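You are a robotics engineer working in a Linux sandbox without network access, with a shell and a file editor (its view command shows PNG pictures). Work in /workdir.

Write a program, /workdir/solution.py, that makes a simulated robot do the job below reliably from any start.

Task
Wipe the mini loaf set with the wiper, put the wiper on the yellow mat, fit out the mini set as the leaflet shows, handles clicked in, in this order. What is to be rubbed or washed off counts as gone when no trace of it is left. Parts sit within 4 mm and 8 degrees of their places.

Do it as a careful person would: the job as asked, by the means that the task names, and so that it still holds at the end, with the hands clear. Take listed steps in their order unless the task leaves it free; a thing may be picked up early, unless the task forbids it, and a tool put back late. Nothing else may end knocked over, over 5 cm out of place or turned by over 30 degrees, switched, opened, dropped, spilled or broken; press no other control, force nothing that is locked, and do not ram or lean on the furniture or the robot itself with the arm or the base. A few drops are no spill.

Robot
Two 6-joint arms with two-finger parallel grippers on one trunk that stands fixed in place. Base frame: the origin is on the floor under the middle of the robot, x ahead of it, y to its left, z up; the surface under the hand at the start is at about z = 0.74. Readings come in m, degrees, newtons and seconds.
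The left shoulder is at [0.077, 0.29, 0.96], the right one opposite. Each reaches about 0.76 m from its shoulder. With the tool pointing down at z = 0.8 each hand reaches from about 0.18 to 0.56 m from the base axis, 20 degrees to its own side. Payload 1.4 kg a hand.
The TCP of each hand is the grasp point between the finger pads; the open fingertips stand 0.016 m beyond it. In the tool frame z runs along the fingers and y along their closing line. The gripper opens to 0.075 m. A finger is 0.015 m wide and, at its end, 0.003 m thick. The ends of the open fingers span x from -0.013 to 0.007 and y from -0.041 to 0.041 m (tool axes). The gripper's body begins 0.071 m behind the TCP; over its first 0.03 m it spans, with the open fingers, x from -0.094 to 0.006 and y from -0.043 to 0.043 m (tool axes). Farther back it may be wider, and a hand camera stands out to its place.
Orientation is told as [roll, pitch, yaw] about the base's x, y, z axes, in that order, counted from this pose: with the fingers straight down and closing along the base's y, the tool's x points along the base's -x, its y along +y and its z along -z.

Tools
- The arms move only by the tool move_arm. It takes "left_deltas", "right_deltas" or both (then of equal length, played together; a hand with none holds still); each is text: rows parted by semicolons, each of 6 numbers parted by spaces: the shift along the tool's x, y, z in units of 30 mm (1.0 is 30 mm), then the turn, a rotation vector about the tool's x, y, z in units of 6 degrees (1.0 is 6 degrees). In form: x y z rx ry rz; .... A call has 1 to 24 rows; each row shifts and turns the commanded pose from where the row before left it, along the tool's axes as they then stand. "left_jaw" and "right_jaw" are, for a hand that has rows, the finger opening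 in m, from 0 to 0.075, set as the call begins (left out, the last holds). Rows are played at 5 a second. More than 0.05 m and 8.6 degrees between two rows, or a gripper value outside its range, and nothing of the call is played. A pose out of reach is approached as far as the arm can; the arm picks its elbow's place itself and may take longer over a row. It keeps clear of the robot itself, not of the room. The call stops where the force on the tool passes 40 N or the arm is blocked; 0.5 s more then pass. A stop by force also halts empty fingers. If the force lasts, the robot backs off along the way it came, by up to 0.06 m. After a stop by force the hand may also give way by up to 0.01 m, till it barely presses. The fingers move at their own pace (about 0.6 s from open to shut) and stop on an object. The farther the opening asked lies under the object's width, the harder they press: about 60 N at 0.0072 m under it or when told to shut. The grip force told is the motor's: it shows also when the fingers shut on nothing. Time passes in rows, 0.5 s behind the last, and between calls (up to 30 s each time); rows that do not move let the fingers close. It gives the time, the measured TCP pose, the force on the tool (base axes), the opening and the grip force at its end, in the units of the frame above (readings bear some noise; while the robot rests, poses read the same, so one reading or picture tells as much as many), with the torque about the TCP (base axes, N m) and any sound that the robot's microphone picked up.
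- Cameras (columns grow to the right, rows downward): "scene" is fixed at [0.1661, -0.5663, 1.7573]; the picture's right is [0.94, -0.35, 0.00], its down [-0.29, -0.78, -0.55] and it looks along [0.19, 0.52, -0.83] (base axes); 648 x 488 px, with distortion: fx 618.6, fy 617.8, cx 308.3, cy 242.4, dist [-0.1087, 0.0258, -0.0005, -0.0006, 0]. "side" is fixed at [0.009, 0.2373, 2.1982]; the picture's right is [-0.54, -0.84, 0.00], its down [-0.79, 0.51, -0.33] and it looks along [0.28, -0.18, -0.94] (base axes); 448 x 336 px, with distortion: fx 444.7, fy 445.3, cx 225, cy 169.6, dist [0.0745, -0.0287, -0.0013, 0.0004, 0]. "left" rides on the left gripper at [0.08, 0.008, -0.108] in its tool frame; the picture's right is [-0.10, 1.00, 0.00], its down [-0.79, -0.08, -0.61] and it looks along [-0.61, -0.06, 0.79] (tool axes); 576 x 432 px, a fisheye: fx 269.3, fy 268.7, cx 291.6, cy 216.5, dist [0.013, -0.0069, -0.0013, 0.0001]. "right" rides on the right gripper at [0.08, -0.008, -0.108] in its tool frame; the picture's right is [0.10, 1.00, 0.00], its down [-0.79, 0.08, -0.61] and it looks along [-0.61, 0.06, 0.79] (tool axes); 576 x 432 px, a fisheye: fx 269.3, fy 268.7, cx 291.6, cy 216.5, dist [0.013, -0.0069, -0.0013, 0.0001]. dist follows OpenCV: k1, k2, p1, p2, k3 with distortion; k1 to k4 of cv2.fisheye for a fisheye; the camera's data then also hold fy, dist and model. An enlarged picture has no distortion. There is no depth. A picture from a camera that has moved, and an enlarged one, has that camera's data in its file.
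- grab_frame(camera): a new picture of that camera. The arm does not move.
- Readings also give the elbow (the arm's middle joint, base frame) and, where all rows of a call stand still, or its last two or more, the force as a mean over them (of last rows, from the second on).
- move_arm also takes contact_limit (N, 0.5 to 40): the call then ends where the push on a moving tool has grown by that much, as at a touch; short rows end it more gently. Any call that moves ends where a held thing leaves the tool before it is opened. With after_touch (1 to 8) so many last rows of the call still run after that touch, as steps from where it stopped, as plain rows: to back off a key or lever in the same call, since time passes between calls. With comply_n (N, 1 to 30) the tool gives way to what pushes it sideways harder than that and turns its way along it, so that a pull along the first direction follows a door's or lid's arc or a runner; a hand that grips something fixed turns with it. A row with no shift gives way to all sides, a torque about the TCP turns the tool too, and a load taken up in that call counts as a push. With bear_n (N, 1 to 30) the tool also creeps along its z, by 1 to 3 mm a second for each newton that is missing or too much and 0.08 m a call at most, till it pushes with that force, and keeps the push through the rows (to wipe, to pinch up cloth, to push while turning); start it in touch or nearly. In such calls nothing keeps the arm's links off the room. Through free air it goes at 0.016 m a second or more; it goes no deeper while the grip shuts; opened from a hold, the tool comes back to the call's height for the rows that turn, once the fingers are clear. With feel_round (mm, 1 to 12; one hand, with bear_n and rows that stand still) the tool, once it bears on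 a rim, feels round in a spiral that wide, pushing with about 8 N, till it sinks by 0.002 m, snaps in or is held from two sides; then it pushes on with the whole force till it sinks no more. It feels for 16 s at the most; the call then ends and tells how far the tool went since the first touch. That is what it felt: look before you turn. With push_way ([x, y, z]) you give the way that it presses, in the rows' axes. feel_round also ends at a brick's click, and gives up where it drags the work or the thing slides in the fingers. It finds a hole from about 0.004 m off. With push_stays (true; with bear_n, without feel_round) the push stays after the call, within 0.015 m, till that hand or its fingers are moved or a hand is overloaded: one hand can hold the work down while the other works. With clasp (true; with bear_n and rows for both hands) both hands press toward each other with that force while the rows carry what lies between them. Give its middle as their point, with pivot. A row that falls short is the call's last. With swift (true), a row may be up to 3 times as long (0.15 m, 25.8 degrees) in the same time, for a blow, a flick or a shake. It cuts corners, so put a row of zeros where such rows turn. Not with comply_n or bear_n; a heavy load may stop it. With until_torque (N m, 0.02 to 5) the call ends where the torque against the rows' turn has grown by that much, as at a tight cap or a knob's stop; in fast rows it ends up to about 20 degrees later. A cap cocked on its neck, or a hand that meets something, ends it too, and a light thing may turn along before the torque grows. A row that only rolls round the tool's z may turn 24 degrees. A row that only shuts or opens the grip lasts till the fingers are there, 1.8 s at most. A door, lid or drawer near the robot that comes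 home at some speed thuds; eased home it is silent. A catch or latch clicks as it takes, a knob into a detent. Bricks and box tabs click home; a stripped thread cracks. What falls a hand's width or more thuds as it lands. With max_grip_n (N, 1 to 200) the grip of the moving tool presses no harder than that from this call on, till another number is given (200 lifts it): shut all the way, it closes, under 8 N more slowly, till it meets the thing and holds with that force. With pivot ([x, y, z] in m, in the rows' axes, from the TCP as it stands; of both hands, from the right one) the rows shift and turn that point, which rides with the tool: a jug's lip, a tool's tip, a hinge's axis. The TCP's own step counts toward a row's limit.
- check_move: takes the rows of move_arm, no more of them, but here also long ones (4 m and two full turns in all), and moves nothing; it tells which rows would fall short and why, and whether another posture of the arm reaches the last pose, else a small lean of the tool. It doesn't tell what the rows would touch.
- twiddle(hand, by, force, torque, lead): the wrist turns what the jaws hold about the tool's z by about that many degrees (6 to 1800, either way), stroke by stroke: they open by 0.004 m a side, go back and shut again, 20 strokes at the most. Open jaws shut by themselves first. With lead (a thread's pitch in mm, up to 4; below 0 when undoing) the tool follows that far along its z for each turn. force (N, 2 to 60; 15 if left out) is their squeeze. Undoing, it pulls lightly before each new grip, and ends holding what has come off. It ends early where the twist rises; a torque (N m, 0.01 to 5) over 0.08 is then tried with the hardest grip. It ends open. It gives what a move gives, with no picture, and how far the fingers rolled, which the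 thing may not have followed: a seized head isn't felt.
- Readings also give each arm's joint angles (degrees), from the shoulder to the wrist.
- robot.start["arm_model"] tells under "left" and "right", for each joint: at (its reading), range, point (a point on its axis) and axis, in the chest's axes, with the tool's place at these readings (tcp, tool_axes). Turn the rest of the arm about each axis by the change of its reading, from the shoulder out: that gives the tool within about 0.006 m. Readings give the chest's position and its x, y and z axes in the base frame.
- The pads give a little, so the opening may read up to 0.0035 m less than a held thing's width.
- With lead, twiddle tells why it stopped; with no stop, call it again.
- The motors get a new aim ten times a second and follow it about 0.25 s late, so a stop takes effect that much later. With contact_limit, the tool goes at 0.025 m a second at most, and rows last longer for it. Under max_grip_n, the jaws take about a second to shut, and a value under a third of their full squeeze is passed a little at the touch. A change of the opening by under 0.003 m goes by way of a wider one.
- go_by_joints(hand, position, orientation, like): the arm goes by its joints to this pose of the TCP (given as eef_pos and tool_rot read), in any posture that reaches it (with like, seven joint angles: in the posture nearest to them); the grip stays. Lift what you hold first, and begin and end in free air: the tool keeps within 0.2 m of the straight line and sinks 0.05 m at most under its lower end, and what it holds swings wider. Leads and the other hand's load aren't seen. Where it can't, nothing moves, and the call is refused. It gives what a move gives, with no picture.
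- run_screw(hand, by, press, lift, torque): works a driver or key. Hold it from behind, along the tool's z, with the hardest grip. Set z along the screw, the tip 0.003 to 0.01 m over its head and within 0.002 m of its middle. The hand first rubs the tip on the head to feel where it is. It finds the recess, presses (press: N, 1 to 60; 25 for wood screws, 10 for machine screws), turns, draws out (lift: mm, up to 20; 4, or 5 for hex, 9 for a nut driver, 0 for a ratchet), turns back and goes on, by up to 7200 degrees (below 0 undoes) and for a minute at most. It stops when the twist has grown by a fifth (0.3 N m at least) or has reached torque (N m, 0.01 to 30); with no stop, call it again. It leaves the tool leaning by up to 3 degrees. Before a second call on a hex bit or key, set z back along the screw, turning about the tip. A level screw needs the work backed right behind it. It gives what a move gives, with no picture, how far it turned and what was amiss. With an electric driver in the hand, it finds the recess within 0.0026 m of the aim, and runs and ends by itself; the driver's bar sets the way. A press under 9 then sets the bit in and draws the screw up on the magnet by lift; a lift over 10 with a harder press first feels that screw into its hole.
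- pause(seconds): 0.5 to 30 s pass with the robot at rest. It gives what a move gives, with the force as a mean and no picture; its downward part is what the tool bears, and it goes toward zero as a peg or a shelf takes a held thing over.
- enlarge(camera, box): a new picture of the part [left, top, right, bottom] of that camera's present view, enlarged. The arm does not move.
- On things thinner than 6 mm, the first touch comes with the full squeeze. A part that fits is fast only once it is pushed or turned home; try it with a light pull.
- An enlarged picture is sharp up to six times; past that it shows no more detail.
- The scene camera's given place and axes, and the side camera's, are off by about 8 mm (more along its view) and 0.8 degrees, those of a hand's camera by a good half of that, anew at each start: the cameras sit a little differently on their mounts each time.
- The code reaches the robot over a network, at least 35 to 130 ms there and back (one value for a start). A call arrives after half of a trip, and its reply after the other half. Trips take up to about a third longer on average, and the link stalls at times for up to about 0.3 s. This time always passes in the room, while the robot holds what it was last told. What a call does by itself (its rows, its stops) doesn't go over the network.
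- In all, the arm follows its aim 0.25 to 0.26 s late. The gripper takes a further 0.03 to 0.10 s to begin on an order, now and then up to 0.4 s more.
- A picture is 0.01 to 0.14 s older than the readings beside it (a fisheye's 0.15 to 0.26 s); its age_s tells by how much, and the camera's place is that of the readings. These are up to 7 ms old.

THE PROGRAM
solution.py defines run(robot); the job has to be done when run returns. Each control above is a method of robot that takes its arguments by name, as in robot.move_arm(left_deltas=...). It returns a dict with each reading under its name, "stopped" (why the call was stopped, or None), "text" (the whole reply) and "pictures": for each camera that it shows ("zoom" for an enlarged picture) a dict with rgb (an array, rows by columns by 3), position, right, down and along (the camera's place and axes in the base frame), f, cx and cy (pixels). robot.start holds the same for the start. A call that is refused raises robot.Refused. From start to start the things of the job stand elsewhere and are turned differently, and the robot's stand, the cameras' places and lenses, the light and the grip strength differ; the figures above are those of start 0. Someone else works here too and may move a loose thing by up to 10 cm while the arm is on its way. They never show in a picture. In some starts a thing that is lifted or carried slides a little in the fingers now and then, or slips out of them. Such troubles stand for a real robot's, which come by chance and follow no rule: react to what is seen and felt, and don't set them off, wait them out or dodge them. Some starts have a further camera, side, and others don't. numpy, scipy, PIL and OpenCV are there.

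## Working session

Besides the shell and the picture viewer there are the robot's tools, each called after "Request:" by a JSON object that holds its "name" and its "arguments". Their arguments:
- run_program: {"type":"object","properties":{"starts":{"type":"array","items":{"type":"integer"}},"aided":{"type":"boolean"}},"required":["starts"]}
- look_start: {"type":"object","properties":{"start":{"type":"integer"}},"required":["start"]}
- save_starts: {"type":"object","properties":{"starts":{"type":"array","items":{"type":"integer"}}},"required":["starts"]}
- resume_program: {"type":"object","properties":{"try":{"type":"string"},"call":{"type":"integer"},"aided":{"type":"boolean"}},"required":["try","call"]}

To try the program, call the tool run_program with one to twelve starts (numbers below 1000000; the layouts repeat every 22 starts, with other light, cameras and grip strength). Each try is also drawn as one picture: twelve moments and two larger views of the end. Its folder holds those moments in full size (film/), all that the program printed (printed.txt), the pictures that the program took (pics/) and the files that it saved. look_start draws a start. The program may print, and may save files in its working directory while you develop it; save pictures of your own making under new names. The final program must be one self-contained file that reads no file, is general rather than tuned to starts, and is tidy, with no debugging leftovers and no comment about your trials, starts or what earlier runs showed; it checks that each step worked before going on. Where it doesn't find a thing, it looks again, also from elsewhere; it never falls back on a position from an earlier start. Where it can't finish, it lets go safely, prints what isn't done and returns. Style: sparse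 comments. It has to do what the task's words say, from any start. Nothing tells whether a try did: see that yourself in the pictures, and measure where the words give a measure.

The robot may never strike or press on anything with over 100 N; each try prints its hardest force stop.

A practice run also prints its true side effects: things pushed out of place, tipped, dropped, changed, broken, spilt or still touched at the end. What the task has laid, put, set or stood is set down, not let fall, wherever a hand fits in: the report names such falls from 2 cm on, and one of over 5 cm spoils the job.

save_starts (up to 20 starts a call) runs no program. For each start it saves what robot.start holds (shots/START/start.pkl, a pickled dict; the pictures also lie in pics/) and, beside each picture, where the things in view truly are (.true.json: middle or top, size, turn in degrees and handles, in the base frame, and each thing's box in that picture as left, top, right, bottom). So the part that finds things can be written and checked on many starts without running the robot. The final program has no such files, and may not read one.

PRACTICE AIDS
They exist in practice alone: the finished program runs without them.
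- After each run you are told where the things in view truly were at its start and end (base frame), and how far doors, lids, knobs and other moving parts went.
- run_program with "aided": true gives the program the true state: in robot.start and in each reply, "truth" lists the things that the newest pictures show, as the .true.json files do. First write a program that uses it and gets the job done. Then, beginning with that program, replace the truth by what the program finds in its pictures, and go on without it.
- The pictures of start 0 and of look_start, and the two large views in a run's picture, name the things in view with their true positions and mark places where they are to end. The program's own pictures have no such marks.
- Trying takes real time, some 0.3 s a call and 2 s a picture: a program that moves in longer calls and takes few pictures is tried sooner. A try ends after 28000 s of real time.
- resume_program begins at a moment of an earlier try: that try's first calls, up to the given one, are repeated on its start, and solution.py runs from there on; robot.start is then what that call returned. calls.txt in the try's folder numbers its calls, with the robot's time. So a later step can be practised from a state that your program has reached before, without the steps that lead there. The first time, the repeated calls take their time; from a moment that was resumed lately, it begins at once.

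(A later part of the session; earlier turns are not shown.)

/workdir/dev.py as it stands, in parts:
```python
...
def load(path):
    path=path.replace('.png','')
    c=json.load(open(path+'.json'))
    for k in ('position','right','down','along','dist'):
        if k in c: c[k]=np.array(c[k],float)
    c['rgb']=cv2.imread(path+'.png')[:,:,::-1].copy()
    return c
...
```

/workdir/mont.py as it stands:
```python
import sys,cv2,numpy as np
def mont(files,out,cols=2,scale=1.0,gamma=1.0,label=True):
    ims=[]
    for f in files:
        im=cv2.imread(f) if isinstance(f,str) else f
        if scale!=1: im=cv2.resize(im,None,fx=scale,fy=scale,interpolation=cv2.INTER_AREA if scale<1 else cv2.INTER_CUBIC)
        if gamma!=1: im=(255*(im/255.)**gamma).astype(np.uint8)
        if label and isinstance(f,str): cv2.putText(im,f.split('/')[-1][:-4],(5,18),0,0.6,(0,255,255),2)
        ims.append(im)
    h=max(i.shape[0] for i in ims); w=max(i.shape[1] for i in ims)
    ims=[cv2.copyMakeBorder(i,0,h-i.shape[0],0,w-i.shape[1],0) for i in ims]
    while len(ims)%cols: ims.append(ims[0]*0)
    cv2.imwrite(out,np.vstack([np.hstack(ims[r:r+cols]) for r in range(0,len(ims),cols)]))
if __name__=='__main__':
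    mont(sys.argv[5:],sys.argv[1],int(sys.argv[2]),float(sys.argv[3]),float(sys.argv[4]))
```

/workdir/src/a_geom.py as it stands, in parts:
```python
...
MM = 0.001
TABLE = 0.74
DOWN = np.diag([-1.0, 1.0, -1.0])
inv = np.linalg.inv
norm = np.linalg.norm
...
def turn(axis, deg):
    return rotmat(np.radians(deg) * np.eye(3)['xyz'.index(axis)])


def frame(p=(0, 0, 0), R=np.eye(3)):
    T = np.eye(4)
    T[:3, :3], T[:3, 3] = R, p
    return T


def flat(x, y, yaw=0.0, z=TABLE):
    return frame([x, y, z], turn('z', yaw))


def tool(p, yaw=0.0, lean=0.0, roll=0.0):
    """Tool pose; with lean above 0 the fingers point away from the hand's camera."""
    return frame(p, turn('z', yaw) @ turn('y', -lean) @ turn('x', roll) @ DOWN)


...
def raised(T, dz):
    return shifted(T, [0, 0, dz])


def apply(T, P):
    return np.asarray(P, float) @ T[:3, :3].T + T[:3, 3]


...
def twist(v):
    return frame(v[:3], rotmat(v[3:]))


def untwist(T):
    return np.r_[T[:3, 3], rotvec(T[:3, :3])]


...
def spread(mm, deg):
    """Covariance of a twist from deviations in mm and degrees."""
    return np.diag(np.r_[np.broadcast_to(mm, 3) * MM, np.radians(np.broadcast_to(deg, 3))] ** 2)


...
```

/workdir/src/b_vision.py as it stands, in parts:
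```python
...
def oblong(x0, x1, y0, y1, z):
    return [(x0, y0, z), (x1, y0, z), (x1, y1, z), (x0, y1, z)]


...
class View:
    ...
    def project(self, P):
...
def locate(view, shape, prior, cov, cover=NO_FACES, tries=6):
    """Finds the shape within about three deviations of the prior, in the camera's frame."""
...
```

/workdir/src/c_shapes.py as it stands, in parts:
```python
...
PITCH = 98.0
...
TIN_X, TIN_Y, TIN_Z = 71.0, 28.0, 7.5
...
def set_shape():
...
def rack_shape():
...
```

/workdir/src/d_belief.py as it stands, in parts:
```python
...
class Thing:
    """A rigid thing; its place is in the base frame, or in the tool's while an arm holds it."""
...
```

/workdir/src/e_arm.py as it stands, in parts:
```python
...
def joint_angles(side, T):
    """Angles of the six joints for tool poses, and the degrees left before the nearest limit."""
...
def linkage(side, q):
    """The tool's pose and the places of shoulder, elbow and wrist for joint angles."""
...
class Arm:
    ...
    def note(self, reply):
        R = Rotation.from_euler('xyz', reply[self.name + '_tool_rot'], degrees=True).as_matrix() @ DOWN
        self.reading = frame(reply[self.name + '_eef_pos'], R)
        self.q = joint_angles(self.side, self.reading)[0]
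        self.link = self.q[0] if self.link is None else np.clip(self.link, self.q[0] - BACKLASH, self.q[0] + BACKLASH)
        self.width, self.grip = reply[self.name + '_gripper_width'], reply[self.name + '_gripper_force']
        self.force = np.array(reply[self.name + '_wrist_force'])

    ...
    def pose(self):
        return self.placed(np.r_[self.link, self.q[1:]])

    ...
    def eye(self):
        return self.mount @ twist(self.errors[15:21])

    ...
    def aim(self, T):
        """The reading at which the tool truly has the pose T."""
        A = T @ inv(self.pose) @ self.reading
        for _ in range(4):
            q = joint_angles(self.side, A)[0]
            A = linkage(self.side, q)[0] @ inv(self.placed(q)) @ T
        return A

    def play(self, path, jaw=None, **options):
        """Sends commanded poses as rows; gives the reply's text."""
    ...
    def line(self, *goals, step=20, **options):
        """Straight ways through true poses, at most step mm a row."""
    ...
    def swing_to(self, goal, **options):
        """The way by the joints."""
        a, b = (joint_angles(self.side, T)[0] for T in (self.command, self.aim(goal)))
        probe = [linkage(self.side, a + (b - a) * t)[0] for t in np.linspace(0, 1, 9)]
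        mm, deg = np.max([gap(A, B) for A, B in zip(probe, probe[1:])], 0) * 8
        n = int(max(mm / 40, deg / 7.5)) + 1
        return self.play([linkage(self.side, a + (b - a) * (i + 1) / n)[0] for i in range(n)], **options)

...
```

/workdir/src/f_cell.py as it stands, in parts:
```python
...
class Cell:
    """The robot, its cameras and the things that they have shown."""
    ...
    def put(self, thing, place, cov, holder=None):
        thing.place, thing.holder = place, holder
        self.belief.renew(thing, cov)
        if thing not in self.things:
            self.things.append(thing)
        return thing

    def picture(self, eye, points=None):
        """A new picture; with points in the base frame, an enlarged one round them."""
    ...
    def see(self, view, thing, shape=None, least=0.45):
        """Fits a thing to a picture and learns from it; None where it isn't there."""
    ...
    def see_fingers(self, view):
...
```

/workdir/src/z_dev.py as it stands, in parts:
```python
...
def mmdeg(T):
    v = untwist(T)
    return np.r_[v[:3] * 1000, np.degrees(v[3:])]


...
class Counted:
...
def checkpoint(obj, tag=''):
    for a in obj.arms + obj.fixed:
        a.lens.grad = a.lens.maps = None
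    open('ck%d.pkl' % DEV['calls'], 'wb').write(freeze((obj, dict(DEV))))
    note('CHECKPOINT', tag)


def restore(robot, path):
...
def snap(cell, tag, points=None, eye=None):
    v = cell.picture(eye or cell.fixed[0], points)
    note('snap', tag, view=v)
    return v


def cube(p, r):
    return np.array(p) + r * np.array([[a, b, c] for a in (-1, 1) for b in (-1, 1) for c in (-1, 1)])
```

View /workdir/w/a.png

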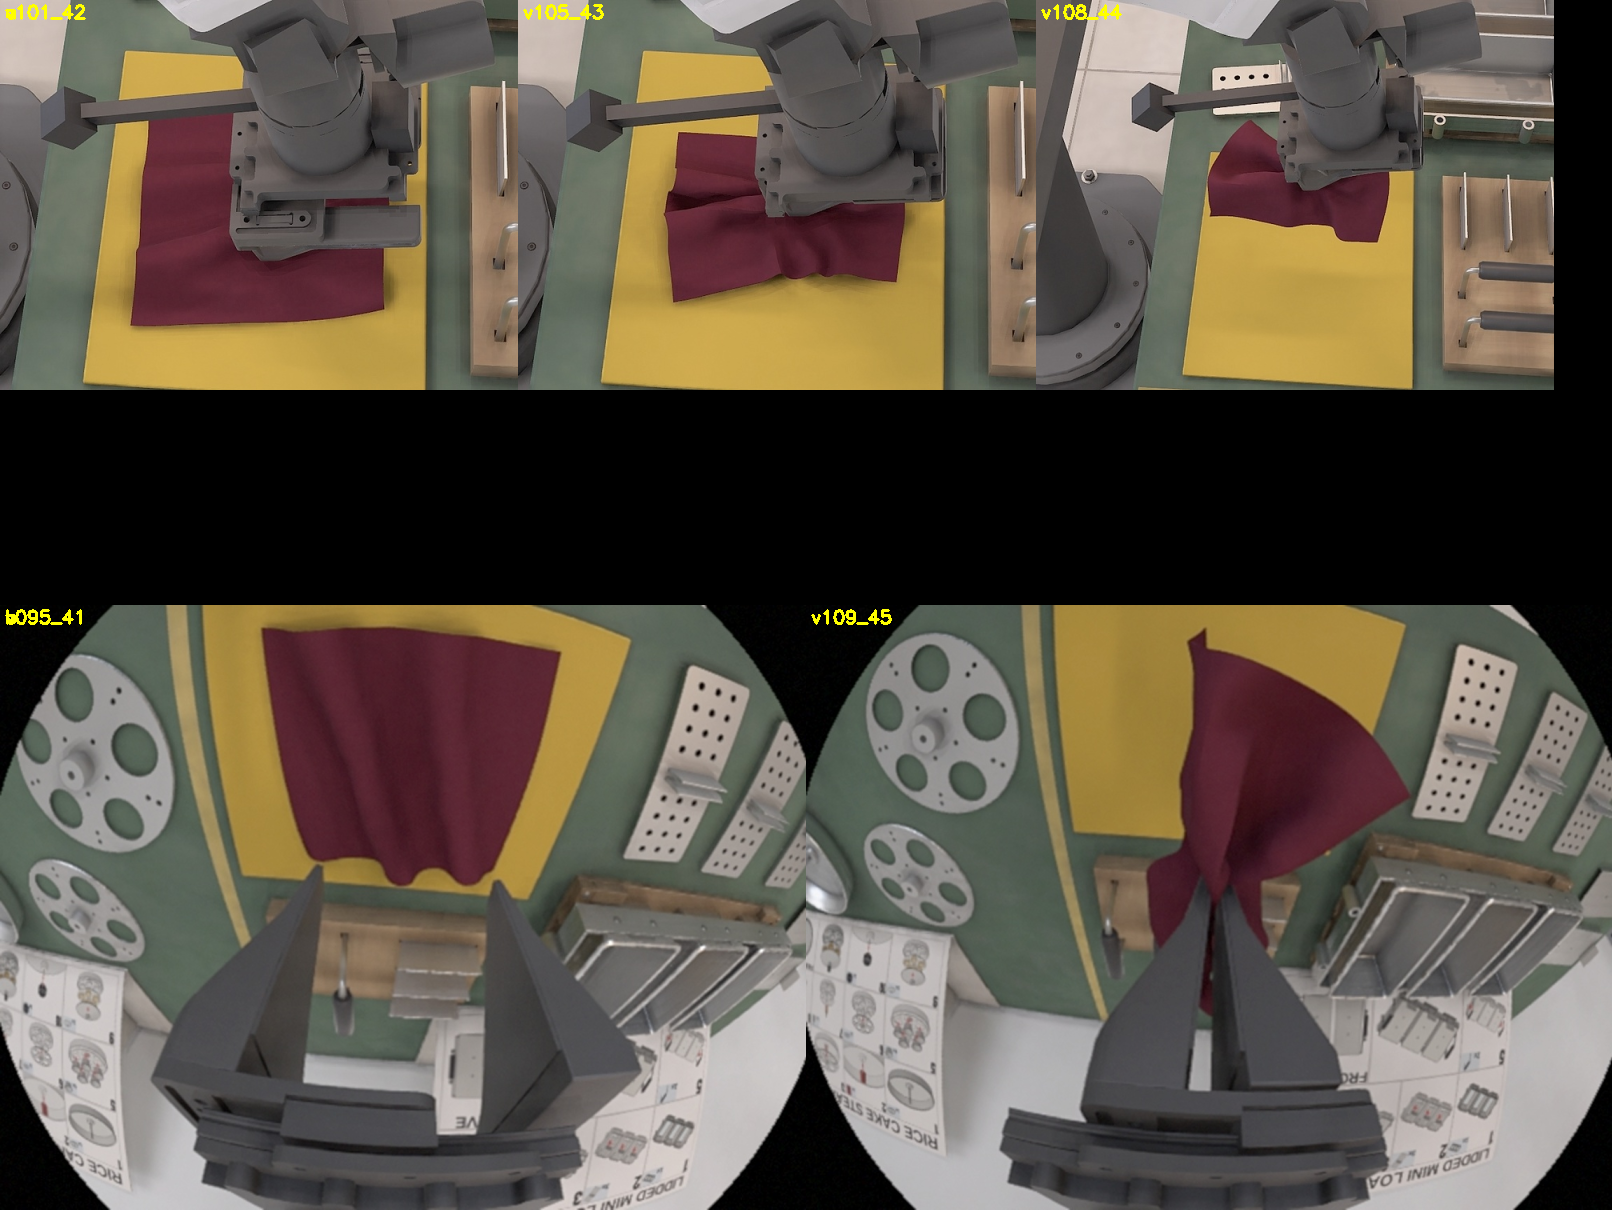

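```bash
cd /workdir; cat > w/e3.py <<'EOF'


def park(arm):
    arm.swing_to(tool([0.25, 0.42 * arm.side, 1.0], 30 * arm.side, 0))


def joints_to(arm, goal):
    A = arm.aim(goal)
    reply = arm.robot.go_by_joints(hand=arm.name, position=[float(v) for v in A[:3, 3]],
                                   orientation=[float(v) for v in Rotation.from_matrix(A[:3, :3] @ DOWN).as_euler('xyz', degrees=True)])
    arm.note(reply); arm.command = A; arm.rested = False
    note('by joints', mmdeg(inv(goal) @ arm.pose))


def tins(cell, tag):
    arm = cell.left
    S = cell.set.pose
    arm.swing_to(tool(apply(S, [-0.02, -0.098, 0.14]), -75, 15, 0), jaw=0.075)
    v = cell.picture(arm); cell.see(v, cell.set)
    for y in (-PITCH, 0):
        P = apply(S, np.array(oblong(-80, 80, y - 36, y + 36, TIN_Z)) * MM)
        v = cell.picture(arm, P)
        X, Y = np.meshgrid(np.arange(-80, 80, 0.25), np.arange(36, -36, -0.25) + y)
        uv = v.project(apply(inv(arm.camera) @ cell.set.pose, np.dstack([X, Y, 0 * X + TIN_Z]) * MM)).astype(np.float32)
        cv2.imwrite('%s%d.png' % (tag, y), cv2.remap(v.rgb[:, :, ::-1], uv[..., 0], uv[..., 1], cv2.INTER_LINEAR))
    park(arm)


def run(robot):
    robot = Counted(robot)
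    cell = restore(robot, '011_start3/ck109.pkl')
    arm = cell.right
    joints_to(arm, tool([0.38, -0.25, 0.92], 0, 10))
    tins(cell, 'before')
    S = cell.set.pose

    def tip(x, y, z, t=-PITCH):
        lean = np.interp(x, [-62, 62], [3, 40])
        T = tool(apply(S, np.array([x, t + y, TIN_Z + z]) * MM), 0, lean, 0)
        T[:3, :3] = turn('x', y * 0.45) @ T[:3, :3]
        return T @ frame([-0.004, 0, -0.016])
    arm.line(tip(0, 0, 120)); arm.line(tip(0, 0, 70))
    snap(cell, 'over', cube(apply(S, [0, -0.098, 0.06]), 0.09))
    arm.line(tip(0, 0, 2), step=10)
    note('down', mmdeg(inv(tip(0, 0, 0)) @ arm.pose), arm.force, arm.width)
    snap(cell, 'in', cube(apply(S, [0, -0.098, 0.06]), 0.09))
    checkpoint(cell)
    for x, y in ((0, 0), (62, 0), (-62, 0), (-62, 20), (62, 20), (62, -20), (-62, -20), (0, 0)):
        p0 = apply(inv(S), apply(arm.command, [0.004, 0, 0.016])) / MM
        arm.line(tip(x, y, -10), step=10)
        note('at', x, y, apply(inv(S), apply(arm.pose, [0.004, 0, 0.016])) / MM - [0, -PITCH, TIN_Z], arm.force, arm.width)
        if abs(x) and y == 0:
            snap(cell, 'end', cube(apply(S, [0, -0.098, 0.06]), 0.09))
    arm.line(tip(0, 0, 130))
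    snap(cell, 'out', cube(apply(S, [0, -0.098, 0.09]), 0.11))
    arm.swing_to(tool([0.38, -0.25, 0.92], 0, 10))
    tins(cell, 'after')
    checkpoint(cell)
EOF
./mk w/e3.py
```

```text
916 solution.py
```

Request:
{"name": "resume_program", "arguments": {"try": "011_start3", "call": 109, "aided": true}}

```text
start 3: the program ran to its end; ended at 191 s after 36 calls; force stops 0; side effects: ls rag is still touched; picture: runs/012_start3/film.png
truly, at the start (base frame, m): wiper middle [0.384, -0.216, 0.751]; mini loaf set middle [0.54, 0.06, 0.772], turned -90.0 degrees; yellow mat top [0.385, -0.218, 0.744], turned -90.0 degrees; pierced false floor middle [0.352, 0.152, 0.752], turned -85.0 degrees; tin divider middle [0.522, -0.174, 0.764], turned -90.0 degrees; mini sliding lid middle [0.328, 0.311, 0.755], turned -15.0 degrees; pierced false floor middle [0.354, 0.051, 0.752], turned -88.0 degrees; tin divider middle [0.56, -0.174, 0.764], turned -90.0 degrees; mini sliding lid middle [0.458, 0.345, 0.755], turned -174.0 degrees; pierced false floor middle [0.354, -0.04, 0.752], turned -83.0 degrees; tin divider middle [0.598, -0.174, 0.764], turned -90.0 degrees; mini sliding lid middle [0.571, 0.331, 0.755], turned 177.0 degrees; carrying handle middle [0.56, -0.244, 0.778], turned -90.0 degrees; carrying handle middle [0.56, -0.286, 0.778], turned -90.0 degrees; red spacer middle [0.325, -0.565, 0.752], turned 180.0 degrees; five-hole plate middle [0.385, -0.435, 0.748], turned -65.0 degrees
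truly, at the end (base frame, m): wiper middle [0.374, -0.251, 0.902]; mini loaf set middle [0.541, 0.06, 0.772], turned -90.0 degrees; yellow mat top [0.385, -0.218, 0.744], turned -90.0 degrees; pierced false floor middle [0.352, 0.152, 0.752], turned -85.0 degrees; tin divider middle [0.522, -0.174, 0.764], turned -90.0 degrees; mini sliding lid middle [0.328, 0.311, 0.755], turned -15.0 degrees; pierced false floor middle [0.354, 0.051, 0.752], turned -88.0 degrees; tin divider middle [0.56, -0.174, 0.764], turned -90.0 degrees; mini sliding lid middle [0.458, 0.345, 0.755], turned -174.0 degrees; pierced false floor middle [0.354, -0.04, 0.752], turned -83.0 degrees; tin divider middle [0.598, -0.174, 0.764], turned -90.0 degrees; mini sliding lid middle [0.571, 0.331, 0.755], turned 177.0 degrees; carrying handle middle [0.56, -0.244, 0.778], turned -90.0 degrees; carrying handle middle [0.56, -0.286, 0.778], turned -90.0 degrees; five-hole plate middle [0.385, -0.435, 0.748], turned -65.0 degrees; red spacer middle [0.325, -0.565, 0.752], turned 180.0 degrees
110 137s by joints [-1.97  1.15  0.86  0.38 -0.16 -0.1 ]
113 142s see left set score 0.51 n 358 off 1.9 [ 1.68 -1.36  0.39 -0.18  0.07  0.22] [v113_46]
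120 153s snap over [v120_47]
121 155s down [-5.52 -0.45 -6.41 -0.22 -0.45  0.42] [2.5 1.  0.4] 0.0031
123 156s snap in [v123_48]
123 156s CHECKPOINT 
124 157s at 0 0 [5.97 1.5  1.5 ] [ 0.2 -0.1  2.2] 0.0031
125 159s at 62 0 [60.41  2.69  3.24] [-0.4  1.4  4.5] 0.0031
127 160s snap end [v127_49]
128 163s at -62 0 [-51.74   2.24   1.75] [-2.5 -0.1  2. ] 0.0031
130 164s snap end [v130_50]
131 166s at -62 20 [-55.44  18.89   1.67] [3.2 0.9 3.9] 0.0031
132 168s at 62 20 [57.35 19.02  2.29] [-8.6 -4.8  7.8] 0.0031
133 170s at 62 -20 [60.95 -1.97  3.77] [-2.4  3.   3.8] 0.0031
134 173s at -62 -20 [-51.1  -14.48   1.8 ] [2.3 2.8 1.3] 0.0031
135 175s at 0 0 [4.3  5.72 2.08] [3.6 1.8 4. ] 0.0031
138 178s snap out [v138_51]
142 185s see left set score 0.47 n 347 off 2.4 [-0.24  1.84  0.1   0.05 -0.07  0.32] [v142_52]
145 191s CHECKPOINT
```

```bash
cd /workdir/runs/012_start3; python3 ../../mont.py ../../w/a.png 3 0.8 1 v120_47.jpg v123_48.jpg v127_49.jpg v130_50.jpg v138_51.jpg; python3 ../../mont.py ../../w/b.png 2 1.2 1 before-98.png before0.png after-98.png after0.png; python3 ../../mont.py ../../w/a.png 1 1 1 ../../w/a.png ../../w/b.png
```

```text
(no output)
```

View /workdir/w/a.png

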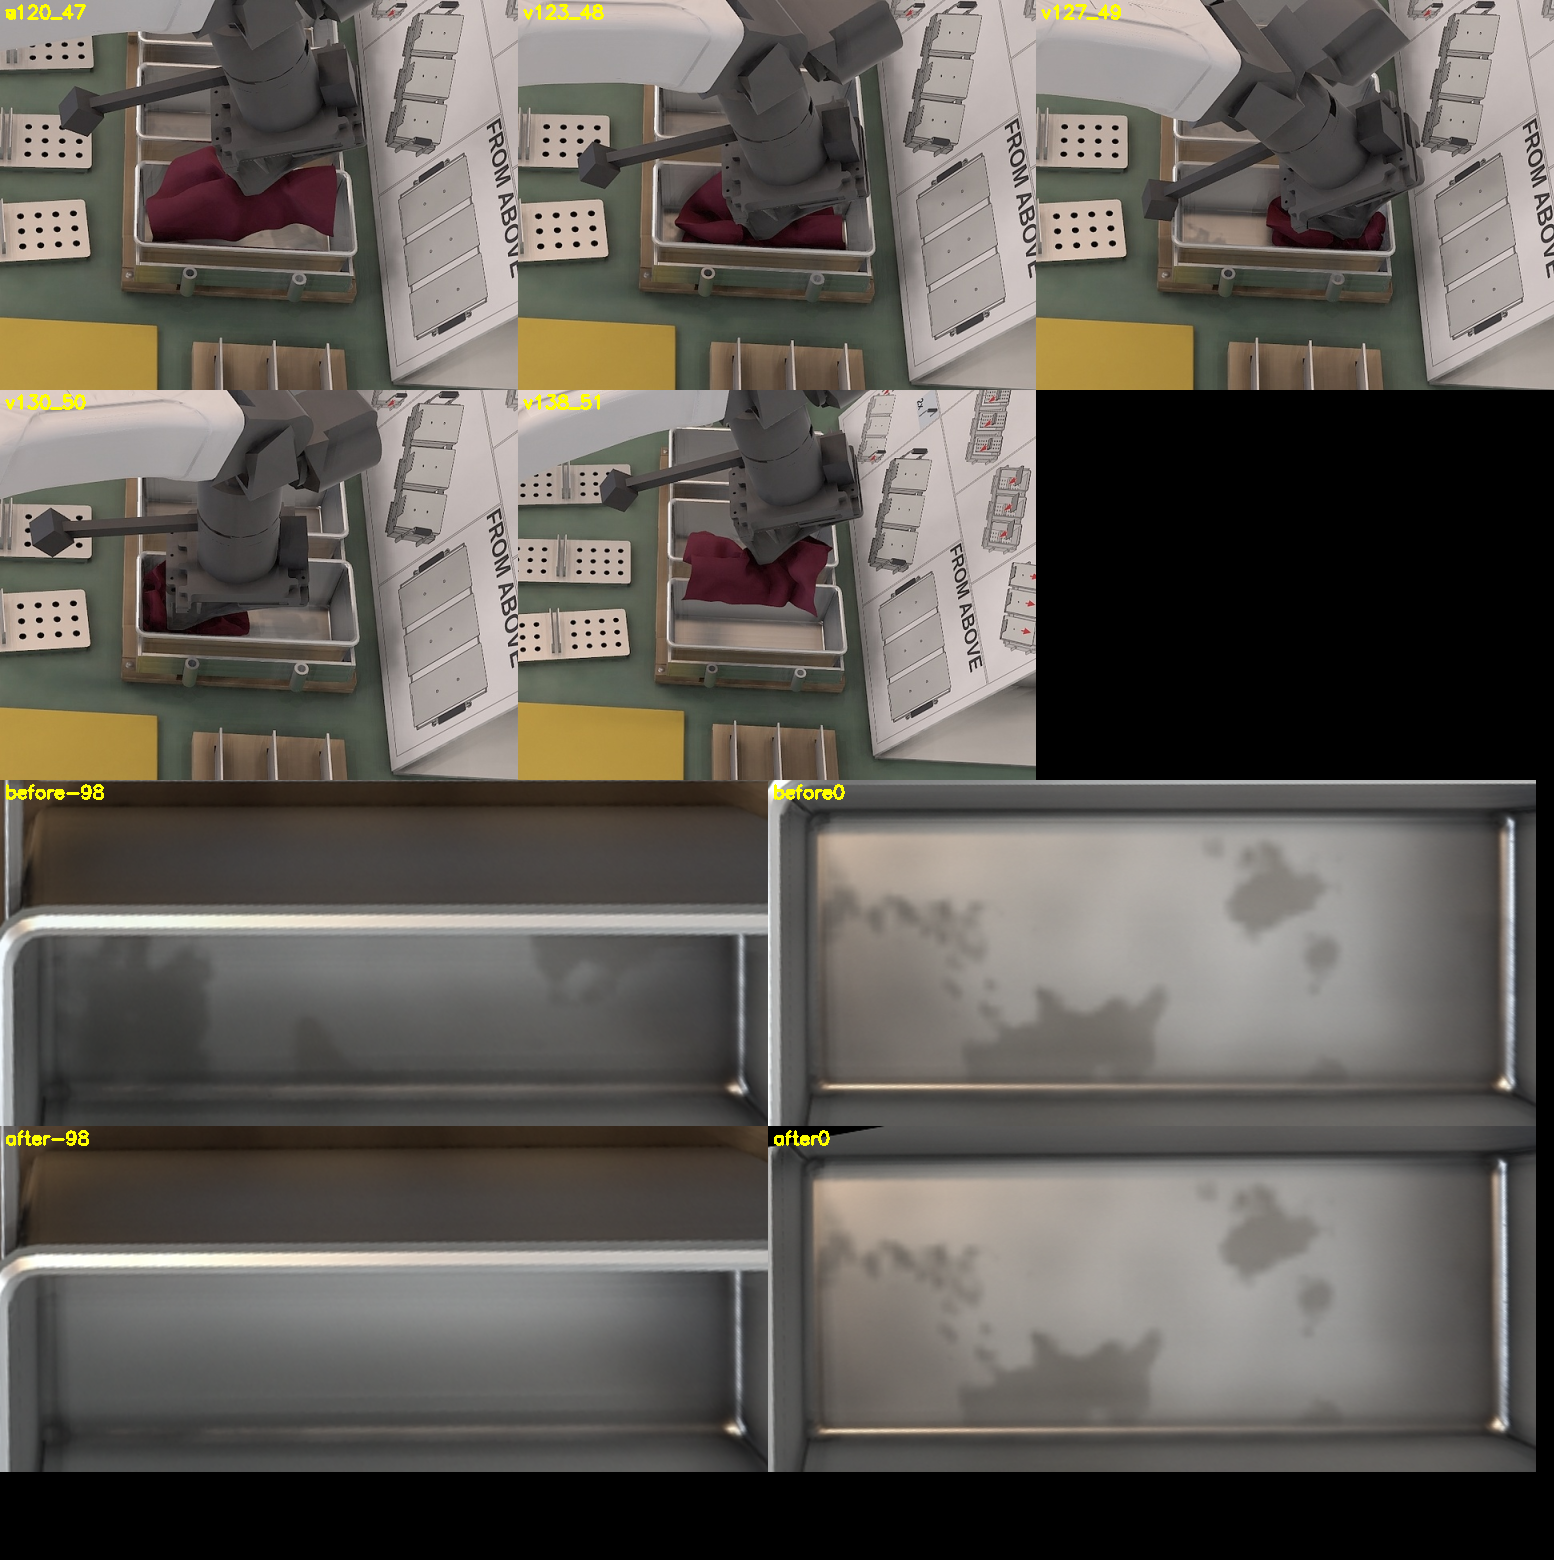

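```bash
cd /workdir
cat > w/e4.py <<'EOF'


def run(robot):
    robot = Counted(robot)
    cell = Cell(robot)
    arm = cell.left
    arm.swing_to(tool([0.5, 0.1, 0.88], -90, 25))
    q0 = joint_angles(1, arm.command)[0]
    log = []
    def step(dq, tag, rows=1):
        arm.play([linkage(1, q0 + np.radians(dq))[0]] * rows)
        log.append((tag, np.array(dq), np.degrees(arm.q - q0), arm.reading, arm.command, arm.force))
    def rest(tag, s):
        arm.note(robot.pause(seconds=s))
        log.append((tag, log[-1][1], np.degrees(arm.q - q0), arm.reading, arm.command, arm.force))
    step(np.zeros(6), 'z'); rest('rest', 0.5); rest('rest', 3)
    for i in range(3): step(np.zeros(6), 'z')
    for j, size in ((0, 0.06), (1, 0.1)):
        for k in list(range(1, 11)) + list(range(9, -6, -1)):
            step(np.eye(6)[j] * k * size, 'j%d' % j)
        rest('rest', 3)
    for k in list(range(1, 11)) + list(range(9, -6, -1)):
        step(np.array([0, 0, 1, 0, 1, 1]) * k * 0.1, 'j245')
    rest('rest', 3)
    for k in list(range(1, 11)) + list(range(9, -6, -1)):
        step(np.array([0, 0, 0, 1, 0, 0]) * k * 0.1, 'j3')
    pickle.dump(log, open('log.pkl', 'wb'))
EOF
./mk w/e4.py
```

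```text
885 solution.py
```

Request:
{"name": "run_program", "arguments": {"starts": [3]}}

```text
start 3: the program ran to its end; ended at 100 s after 110 calls; force stops 0; side effects: none; picture: runs/013_start3/film.png
truly, at the start (base frame, m): wiper middle [0.384, -0.216, 0.751]; mini loaf set middle [0.54, 0.06, 0.772], turned -90.0 degrees; yellow mat top [0.385, -0.218, 0.744], turned -90.0 degrees; pierced false floor middle [0.352, 0.152, 0.752], turned -85.0 degrees; tin divider middle [0.522, -0.174, 0.764], turned -90.0 degrees; mini sliding lid middle [0.328, 0.311, 0.755], turned -15.0 degrees; pierced false floor middle [0.354, 0.051, 0.752], turned -88.0 degrees; tin divider middle [0.56, -0.174, 0.764], turned -90.0 degrees; mini sliding lid middle [0.458, 0.345, 0.755], turned -174.0 degrees; pierced false floor middle [0.354, -0.04, 0.752], turned -83.0 degrees; tin divider middle [0.598, -0.174, 0.764], turned -90.0 degrees; mini sliding lid middle [0.571, 0.331, 0.755], turned 177.0 degrees; carrying handle middle [0.56, -0.244, 0.778], turned -90.0 degrees; carrying handle middle [0.56, -0.286, 0.778], turned -90.0 degrees; red spacer middle [0.325, -0.565, 0.752], turned 180.0 degrees; five-hole plate middle [0.385, -0.435, 0.748], turned -65.0 degrees
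truly, at the end (base frame, m): wiper middle [0.384, -0.216, 0.751]; mini loaf set middle [0.54, 0.06, 0.772], turned -90.0 degrees; yellow mat top [0.385, -0.218, 0.744], turned -90.0 degrees; pierced false floor middle [0.352, 0.152, 0.752], turned -85.0 degrees; tin divider middle [0.522, -0.174, 0.764], turned -90.0 degrees; mini sliding lid middle [0.328, 0.311, 0.755], turned -15.0 degrees; pierced false floor middle [0.354, 0.051, 0.752], turned -88.0 degrees; tin divider middle [0.56, -0.174, 0.764], turned -90.0 degrees; mini sliding lid middle [0.458, 0.345, 0.755], turned -174.0 degrees; pierced false floor middle [0.354, -0.04, 0.752], turned -83.0 degrees; tin divider middle [0.598, -0.174, 0.764], turned -90.0 degrees; mini sliding lid middle [0.571, 0.331, 0.755], turned 177.0 degrees; carrying handle middle [0.56, -0.244, 0.778], turned -90.0 degrees; carrying handle middle [0.56, -0.286, 0.778], turned -90.0 degrees; leaflet middle [0.747, 0.06, 0.873], turned -90.0 degrees; red spacer middle [0.325, -0.565, 0.752], turned 180.0 degrees
```

```bash
cd /workdir; ./py - <<'EOF'
from dev import *
import matplotlib; matplotlib.use('Agg')
EOF
./py - <<'EOF'
from dev import *
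log=pickle.load(open('runs/013_start3/log.pkl','rb'))
for t,dq,q,R,C,F in log: print(t,dq[np.argmax(abs(dq))].round(2),q,1000*(R[:3,3]-C[:3,3]))
EOF
```

```text
z 0.0 [-0.21 -0.01 -0.38  0.5   0.1  -0.2 ] [-1.1  -1.22  1.69]
rest 0.0 [-0.2   0.01 -0.43  0.52  0.1  -0.19] [-1.   -1.22  1.69]
rest 0.0 [-0.2  -0.09 -0.27  0.37  0.14 -0.23] [-0.9  -1.12  1.79]
z 0.0 [-0.2  -0.06 -0.32  0.39  0.13 -0.22] [-0.8  -1.12  1.79]
z 0.0 [-0.2  -0.06 -0.32  0.39  0.13 -0.22] [-0.8  -1.12  1.79]
z 0.0 [-0.2  -0.06 -0.32  0.39  0.13 -0.22] [-0.8  -1.12  1.79]
j0 0.06 [-0.23 -0.04 -0.4   0.44  0.14 -0.26] [-1.01 -1.88  1.99]
j0 0.12 [-0.18 -0.01 -0.4   0.43  0.13 -0.2 ] [-1.02 -1.95  1.79]
j0 0.18 [-0.16  0.01 -0.44  0.46  0.13 -0.18] [-1.13 -2.31  1.79]
j0 0.24 [ 0.01 -0.12 -0.12  0.2   0.15 -0.14] [-0.84 -1.27  1.39]
j0 0.3 [ 0.01 -0.12 -0.12  0.2   0.15 -0.14] [-1.04 -1.74  1.39]
j0 0.36 [ 0.19  0.02 -0.41  0.42  0.12  0.05] [-0.35 -1.    1.59]
j0 0.42 [ 0.14 -0.18 -0.06 -0.04  0.14 -0.21] [-0.36 -2.06  1.69]
j0 0.48 [ 0.2  -0.04 -0.03 -0.12  0.1  -0.21] [-0.37 -2.13  0.49]
j0 0.54 [ 0.34 -0.06 -0.03 -0.09  0.1  -0.17] [-0.17 -1.49  0.59]
j0 0.6 [ 0.34 -0.06 -0.03 -0.09  0.1  -0.17] [-0.38 -1.96  0.59]
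j0 0.54 [ 0.35 -0.07 -0.01 -0.09  0.1  -0.16] [-0.17 -1.39  0.59]
j0 0.48 [ 0.32 -0.04 -0.05 -0.09  0.1  -0.2 ] [ 0.03 -1.23  0.59]
j0 0.42 [ 0.32 -0.04 -0.07 -0.07  0.1  -0.2 ] [ 0.24 -0.76  0.69]
j0 0.36 [ 0.28 -0.04 -0.07 -0.04  0.09 -0.13] [ 0.25 -0.6   0.69]
j0 0.3 [ 0.29 -0.06 -0.08 -0.02  0.09 -0.12] [ 0.46 -0.04  0.79]
j0 0.24 [ 0.37  0.02 -0.06 -0.02  0.05 -0.1 ] [0.76 1.03 0.09]
j0 0.18 [ 0.09 -0.05 -0.06  0.02  0.07 -0.19] [-0.13 -0.61  0.69]
j0 0.12 [ 0.19  0.02 -0.22  0.14  0.05 -0.08] [0.58 0.55 0.79]
j0 0.06 [ 0.16 -0.02 -0.17  0.12  0.05 -0.11] [0.59 0.82 0.89]
j0 0.0 [ 0.16  0.01 -0.22  0.14  0.05 -0.11] [0.9  1.28 0.89]
j0 -0.06 [ 0.14 -0.   -0.2   0.12  0.06 -0.14] [1.01 1.54 0.89]
j0 -0.12 [ 0.   -0.05 -0.09  0.03  0.07  0.  ] [0.82 1.   0.79]
j0 -0.18 [ 0.01 -0.06 -0.05  0.01  0.07  0.01] [1.03 1.56 0.69]
j0 -0.24 [-0.09 -0.04 -0.05 -0.02  0.07  0.01] [0.94 1.23 0.49]
j0 -0.3 [-0.09 -0.03 -0.01 -0.06  0.07  0.01] [1.16 1.69 0.29]
rest -0.3 [-0.17 -0.04 -0.05 -0.01  0.06  0.04] [0.86 1.09 0.49]
j1 0.1 [-0.06 -0.01 -0.17  0.08  0.06  0.05] [ 0.43 -0.47  1.6 ]
j1 0.2 [-0.    0.01 -0.09  0.17  0.1  -0.01] [0.06 0.28 1.81]
j1 0.3 [ 0.03  0.12 -0.17  0.26  0.06  0.06] [0.19 0.43 2.12]
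j1 0.4 [-0.    0.13 -0.08  0.13  0.06  0.02] [0.22 0.08 2.43]
j1 0.5 [-0.04  0.17 -0.04 -0.01  0.09  0.06] [ 0.65 -0.27  2.84]
j1 0.6 [ 0.03  0.17  0.18 -0.14  0.06  0.06] [0.59 0.27 2.64]
j1 0.7 [-0.04  0.41  0.1  -0.03  0.06  0.01] [ 0.03 -0.18  1.85]
j1 0.8 [ 0.02  0.42  0.06 -0.08  0.09  0.04] [0.76 0.17 2.76]
j1 0.9 [ 0.03  0.52 -0.03  0.01  0.05  0.09] [0.8  0.11 3.17]
j1 1.0 [ 0.03  0.81 -0.09 -0.01  0.08  0.07] [0.94 0.16 1.98]
j1 0.9 [ 0.05  0.75 -0.05 -0.03  0.09 -0.01] [0.8  0.41 1.37]
j1 0.8 [ 0.04  0.73  0.02 -0.08  0.09 -0.02] [0.56 0.47 0.46]
j1 0.7 [ 0.02  0.78 -0.34  0.27  0.08  0.06] [0.53 0.22 0.85]
j1 0.6 [-0.01  0.64 -0.12  0.07  0.12 -0.01] [0.29 0.17 0.14]
j1 0.5 [-0.    0.67 -0.17  0.2   0.08  0.04] [-0.15  0.33 -0.66]
j1 0.4 [-0.    0.67 -0.17  0.2   0.08  0.04] [-0.28  0.38 -1.47]
j1 0.3 [-0.06  0.67 -0.81  0.75  0.12  0.05] [-0.01 -0.17  0.52]
j1 0.2 [-0.12  0.55 -0.09 -0.18  0.03  0.04] [ 0.26 -1.12 -2.39]
j1 0.1 [-0.02  0.56 -0.15 -0.07  0.   -0.02] [ 0.23 -0.27 -3.  ]
j1 0.0 [-0.06  0.6  -0.31  0.23  0.04 -0.08] [-0.6  -0.22 -3.51]
j1 -0.1 [-0.07  0.56 -0.45  0.36  0.07 -0.02] [-0.53 -0.27 -3.32]
j1 -0.2 [-0.08  0.65 -0.92  0.73  0.07 -0.03] [-0.25 -0.42 -2.83]
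j1 -0.3 [ 0.03  0.45 -0.71  0.48 -0.06 -0.02] [ 0.22  0.02 -2.84]
j1 -0.4 [-0.    0.48 -0.78  0.55 -0.07  0.05] [-0.   -0.23 -3.55]
j1 -0.5 [-0.    0.48 -0.76  0.53 -0.07  0.05] [-0.12 -0.18 -4.46]
rest -0.5 [-0.    0.48 -0.78  0.55 -0.07  0.05] [-0.12 -0.18 -4.36]
j245 0.1 [-0.04  0.41 -0.54  0.36  0.05 -0.08] [ 0.44 -0.76 -0.38]
j245 0.2 [ 0.03  0.36 -0.39  0.4  -0.01  0.04] [ 0.28 -0.5  -0.15]
j245 0.3 [-0.02  0.25  0.07  0.12 -0.04  0.02] [-0.48 -1.14 -0.83]
j245 0.4 [ 0.06  0.26  0.48 -0.04 -0.03  0.38] [-0.84 -0.47 -2.3 ]
j245 0.5 [-0.04  0.26  0.46  0.06  0.49  0.31] [-0.69 -0.21 -1.88]
j245 0.6 [-0.04  0.26  0.46  0.06  0.49  0.31] [-0.45 -0.65 -1.35]
j245 0.7 [-0.02  0.12  0.93 -0.27  0.48  0.33] [-0.71 -0.69 -1.83]
j245 0.8 [ 0.03  0.14  0.93 -0.27  0.48  0.39] [-0.26 -0.73 -1.51]
j245 0.9 [ 0.12  0.19  0.92 -0.1   0.72  0.64] [ 0.09  0.43 -1.49]
j245 1.0 [-0.01  0.17  0.9   0.06  0.78  0.66] [-0.56 -0.62 -0.87]
j245 0.9 [-0.01  0.17  0.9   0.06  0.78  0.66] [-0.81 -0.17 -1.39]
j245 0.8 [-0.06  0.17  0.82  0.12  0.79  0.61] [-1.16 -0.13 -1.51]
j245 0.7 [-0.06  0.29  0.02  0.55  0.78  0.69] [ 0.29 -0.39  0.67]
j245 0.6 [-0.06  0.29  0.04  0.48  0.8   0.58] [0.15 0.05 0.05]
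j245 0.5 [0.03 0.22 0.18 0.32 0.51 0.62] [ 0.01  0.29 -0.38]
j245 0.4 [ 0.04  0.35 -0.18  0.56  0.51  0.63] [ 0.26  0.63 -0.3 ]
j245 0.3 [0.02 0.23 0.01 0.38 0.55 0.58] [ 0.02  1.06 -0.73]
j245 0.2 [ 0.02  0.3  -0.11  0.38  0.35  0.2 ] [-0.32  0.8  -1.15]
j245 0.1 [ 0.02  0.3  -0.11  0.38  0.35  0.2 ] [-0.56  1.24 -1.68]
j245 0.0 [-0.05  0.22 -0.02  0.24  0.4   0.09] [-0.8   1.18 -2.01]
j245 -0.1 [ 0.12  0.29 -0.43  0.43  0.13  0.18] [ 0.26  1.82 -1.04]
j245 -0.2 [-0.05  0.24 -0.34  0.31  0.16 -0.01] [-0.58  0.95 -1.57]
j245 -0.3 [ 0.02  0.23 -0.51  0.08  0.   -0.38] [ 0.69  0.89 -1.01]
j245 -0.4 [ 0.04  0.25 -0.33  0.08 -0.08 -0.29] [-0.35  1.52 -2.54]
j245 -0.5 [ 0.15  0.22 -0.73  0.22 -0.29 -0.3 ] [ 0.72  1.76 -0.88]
rest -0.5 [-0.    0.26 -0.79  0.27 -0.19 -0.34] [ 0.32  0.86 -0.98]
j3 0.1 [-0.09  0.17  0.14 -0.08 -0.17 -0.13] [-0.71 -1.07 -1.87]
j3 0.2 [ 0.07  0.24  0.02  0.19 -0.26  0.01] [-0.41 -0.03 -1.93]
j3 0.3 [ 0.15  0.21  0.1   0.14 -0.25 -0.  ] [ 0.18  0.52 -1.99]
j3 0.4 [ 0.06  0.26 -0.03  0.36 -0.2   0.06] [-0.02 -0.03 -1.85]
j3 0.5 [ 0.06  0.26 -0.05  0.39 -0.2   0.06] [ 0.37 -0.18 -1.71]
j3 0.6 [ 0.05  0.04  0.65 -0.05 -0.22 -0.02] [-0.43 -0.13 -3.07]
j3 0.7 [ 0.14  0.07  0.51  0.37 -0.23 -0.  ] [-0.74  0.81 -2.73]
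j3 0.8 [ 0.1   0.08  0.55  0.39 -0.26 -0.01] [-0.84  0.36 -2.99]
j3 0.9 [ 0.06  0.02  0.69  0.25 -0.24  0.02] [-0.45  0.01 -3.05]
j3 1.0 [-0.08 -0.02  0.68  0.68 -0.17 -0.05] [-2.15 -0.44 -2.82]
j3 0.9 [-0.02  0.19  0.19  0.88 -0.14 -0.03] [-1.25 -0.19 -2.35]
j3 0.8 [-0.02  0.21  0.13  0.92 -0.14 -0.02] [-1.54 -0.04 -2.29]
j3 0.7 [ 0.02  0.1   0.05  0.82 -0.14 -0.01] [-0.94  0.11 -1.03]
j3 0.6 [ 0.02  0.1   0.03  0.85 -0.14 -0.01] [-1.33  0.27 -0.97]
j3 0.5 [ 0.01  0.05  0.11  0.51 -0.13 -0.05] [-0.73 -0.08 -0.91]
j3 0.4 [ 0.01  0.05  0.11  0.51 -0.13 -0.05] [-1.12  0.07 -0.95]
j3 0.3 [-0.01  0.07  0.11  0.49 -0.12 -0.06] [-1.52  0.12 -1.09]
j3 0.2 [-0.06  0.21  0.02  0.35 -0.09 -0.05] [-1.31 -0.33 -1.83]
j3 0.1 [ 0.01  0.03  0.17  0.16 -0.12 -0.08] [-1.21  0.13 -1.07]
j3 0.0 [ 0.01  0.03  0.15  0.18 -0.12 -0.08] [-1.6   0.28 -1.01]
j3 -0.1 [ 0.02  0.15 -0.06  0.13 -0.17  0.06] [-0.9   0.03 -0.95]
j3 -0.2 [ 0.01  0.19 -0.13  0.15 -0.16  0.05] [-1.19  0.08 -1.  ]
j3 -0.3 [ 0.01  0.19 -0.13  0.15 -0.16  0.05] [-1.58  0.23 -1.04]
j3 -0.4 [-0.01  0.02  0.16 -0.18 -0.08 -0.06] [-1.78  0.29 -0.99]
j3 -0.5 [ 0.01  0.09  0.01 -0.09 -0.09 -0.03] [-1.87  0.54 -0.94]Traceback (most recent call last):
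  File "<stdin>", line 2, in <module>
ModuleNotFoundError: No module named 'matplotlib'
```

```bash
cd /workdir; cat > w/common.py <<'EOF'


def from_truth(cell, truth):
    cell.set = None; cell.floors, cell.lids, cell.dividers, cell.handles = [], [], [], []
    for t in sorted(truth, key=lambda t: tuple(t.get('centre', t.get('top'))[::1])):
        if t['name'] == 'mini loaf set':
            cell.set = cell.put(Thing('set', set_shape()), flat(*t['centre'][:2]), spread([5, 5, 0.1], [0.02, 0.02, 0.3]))
        for key, group, shape, z in (('false floor', cell.floors, floor_shape, TABLE), ('sliding lid', cell.lids, lid_shape, TABLE), ('divider', cell.dividers, divider_shape, 0.744), ('carrying handle', cell.handles, handle_shape, 0.744)):
            if key in t['name']:
                group.append(cell.put(Thing(key.split()[-1] + str(len(group)), shape()), flat(*t['centre'][:2], t['yaw'] + 90, z), spread([3, 3, 0.3], [0.1, 0.1, 2] if z == TABLE else [3, 3, 2])))
        if t['name'] == 'wiper':
            cell.cloth = np.array(t['centre'])
        if t['name'] == 'yellow mat':
            cell.mat = np.array(t['top'])
    cell.floors.sort(key=lambda f: f.place[1, 3])
    x, y = cell.set.place[:2, 3]
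    cell.rack = cell.put(Thing('rack', rack_shape()), flat(x + 0.02, y - 0.234), spread([3, 3, 0.2], [0.05, 0.05, 1]))


def park(arm):
    arm.swing_to(tool([0.25, 0.42 * arm.side, 1.0], 30 * arm.side, 0))


def joints_to(arm, goal):
    A = arm.aim(goal)
    reply = arm.robot.go_by_joints(hand=arm.name, position=[float(v) for v in A[:3, 3]],
                                   orientation=[float(v) for v in Rotation.from_matrix(A[:3, :3] @ DOWN).as_euler('xyz', degrees=True)])
    arm.note(reply); arm.command = A; arm.rested = False
    note('by joints', mmdeg(inv(goal) @ arm.pose))


def grasp(p, yaw, lean, roll=0):
    return tool(np.array(p) * MM, yaw, lean, roll) @ frame([0, 0, -0.016])


def calibrate(cell, arm):
    s, sy = arm.side, cell.set.place[1, 3]
    cell.see_fingers(cell.picture(arm))
    for i, (x, y, z, yaw, lean) in enumerate([(0.40, 0.08, 0.92, -20, 10), (0.48, 0.04, 0.88, -80, 25)]):
        arm.swing_to(tool([x, sy * 0.5 + s * y, z], s * yaw, lean), jaw=0.03 if i % 2 else 0.075)
        v = cell.picture(arm)
        cell.see_fingers(v)
        cell.see(v, cell.set)
        for f in cell.floors:
            cell.see(v, f)


def corners(thing):
    return apply(thing.pose, thing.shape.P)


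def near(arm, goal, tol=1.0, tries=4):
    for i in range(tries):
        e = untwist(inv(arm.pose) @ goal)
        note('   near', mmdeg(inv(goal) @ arm.pose))
        if norm(e[:3]) < tol * MM and norm(e[3:]) < np.radians(0.6):
            return
        arm.play([arm.command @ twist(e)])
    note('   near', mmdeg(inv(goal) @ arm.pose))


def pick(cell, arm, thing, G, opening, hover=0.05, lift=0.08):
    note('slack', joint_angles(arm.side, arm.aim(thing.pose @ G))[1], joint_angles(arm.side, arm.aim(raised(thing.pose @ G, hover)))[1])
    arm.swing_to(raised(thing.pose @ G, hover), jaw=opening)
    v = cell.picture(arm)
    cell.see(v, cell.set); cell.see(v, thing)
    cell.see(cell.picture(arm, corners(thing)), thing)
    arm.line(thing.pose @ G, step=10)
    near(arm, thing.pose @ G)
    before = thing.pose
    arm.play([arm.command] * 2, jaw=0)
    note('shut', arm.width, arm.grip, mmdeg(inv(before @ G) @ arm.pose))
    cell.put(thing, inv(arm.pose) @ before, spread(1.5, 2), arm)
    arm.line(raised(arm.pose, lift), step=12)
    cell.see(cell.picture(arm), thing)
    cell.see(cell.picture(arm, corners(thing)), thing)
    note('in hand', mmdeg(G @ thing.place), arm.width, arm.grip)


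def release(cell, arm, thing, opening, lift=0.06):
    cell.put(thing, thing.pose, spread(1.5, 1.5))
    arm.play([arm.command] * 2, jaw=opening)
    arm.line(raised(arm.pose, lift), step=12)
    v = cell.picture(arm)
    cell.see(v, cell.set)
    cell.see(cell.picture(arm, corners(thing)), thing)
    note('rests at', thing.name, mmdeg(inv(cell.set.pose) @ thing.pose))
EOF
cat > w/e5.py <<'EOF'


def run(robot):
    robot = Counted(robot)
    cell = Cell(robot)
    from_truth(cell, robot.truth)
    calibrate(cell, cell.left); park(cell.left)
    arm = cell.right
    calibrate(cell, arm)
    f = cell.floors[0]
    G = grasp([0, 0, 12.5], 90, 28)
    arm.swing_to(raised(f.pose @ G, 0.05), jaw=0.03)
    cell.see(cell.picture(arm), f)
    q0 = joint_angles(-1, arm.command)[0]; pts = corners(f); first = None
    for k in (1, 2, 3, 4, 5, 6, 7, 8, 9, 10):
        arm.play([linkage(-1, q0 + np.radians([0, -0.15 * k, 0, 0, 0, 0]))[0]])
        v = cell.picture(arm, pts)
        fit = locate(v, f.shape, inv(arm.camera) @ f.pose, spread(1, 0.3))
        if first is None: first = fit.T, arm.reading
        seen = first[1] @ arm.eye @ first[0] @ inv(fit.T) @ inv(arm.eye)
        print('jitter', 1000 * (arm.reading[:3, 3] - first[1][:3, 3]), 1000 * (seen[:3, 3] - first[1][:3, 3]))
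    pick(cell, arm, f, G, 0.03)
    checkpoint(cell, 'floor in hand')
    goal = cell.set.pose @ frame([0, -PITCH * MM, TIN_Z * MM])
    arm.swing_to(raised(goal, 0.065) @ inv(f.place))
    v = cell.picture(arm); cell.see(v, cell.set); cell.see(v, f)
    goal = cell.set.pose @ frame([0, -PITCH * MM, TIN_Z * MM])
    arm.line(raised(goal, 0.02) @ inv(f.place), step=10)
    near(arm, raised(goal, 0.02) @ inv(f.place))
    arm.line(raised(goal, -0.004) @ inv(f.place), step=6)
    note('seated', mmdeg(inv(goal) @ f.pose), arm.force)
    snap(cell, 'floor in', cube(goal[:3, 3] + [0, 0, 0.03], 0.08))
    release(cell, arm, f, 0.022)
    checkpoint(cell, 'floor in')
    d = cell.dividers[0]
    pick(cell, arm, d, grasp([0, 0, 27], 90, 25), 0.02, lift=0.05)
    snap(cell, 'divider', cube(d.pose[:3, 3] + [0, 0, 0.02], 0.06))
    checkpoint(cell, 'divider in hand')
    arm.line(raised(arm.pose, 0.03))
    up = frame([0, 0, 6 * MM])
    arm.swing_to(raised(f.pose @ up, 0.055) @ inv(d.place))
    cell.see(cell.picture(arm), cell.set)
    arm.line(raised(f.pose @ up, 0.026) @ inv(d.place), step=10)
    v = cell.picture(arm, np.r_[corners(f), corners(d)]); cell.see(v, f); cell.see(v, d)
    near(arm, raised(f.pose @ up, 0.023) @ inv(d.place))
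    arm.line(raised(f.pose @ up, -0.004) @ inv(d.place), step=4)
    note('seated', mmdeg(inv(f.pose) @ d.pose), arm.force)
    snap(cell, 'divider in', cube(goal[:3, 3] + [0, 0, 0.03], 0.08))
    release(cell, arm, d, 0.016)
    checkpoint(cell, 'divider in')
    h = max(cell.handles, key=lambda h: h.place[1, 3])
    pick(cell, arm, h, grasp([0, 0, 50], 0, 30), 0.032, lift=0.06)
    snap(cell, 'handle', cube(h.pose[:3, 3] + [0, 0, 0.03], 0.05))
    checkpoint(cell, 'handle in hand')
    arm = cell.left
    lid = cell.lids[1]
    pick(cell, arm, lid, grasp([-82.3, 0, 14.5], 90, 25), 0.025, lift=0.06)
    snap(cell, 'lid', corners(lid))
    checkpoint(cell, 'lid in hand')
EOF
./mk w/common.py w/e5.py
```

```text
1004 solution.py
```

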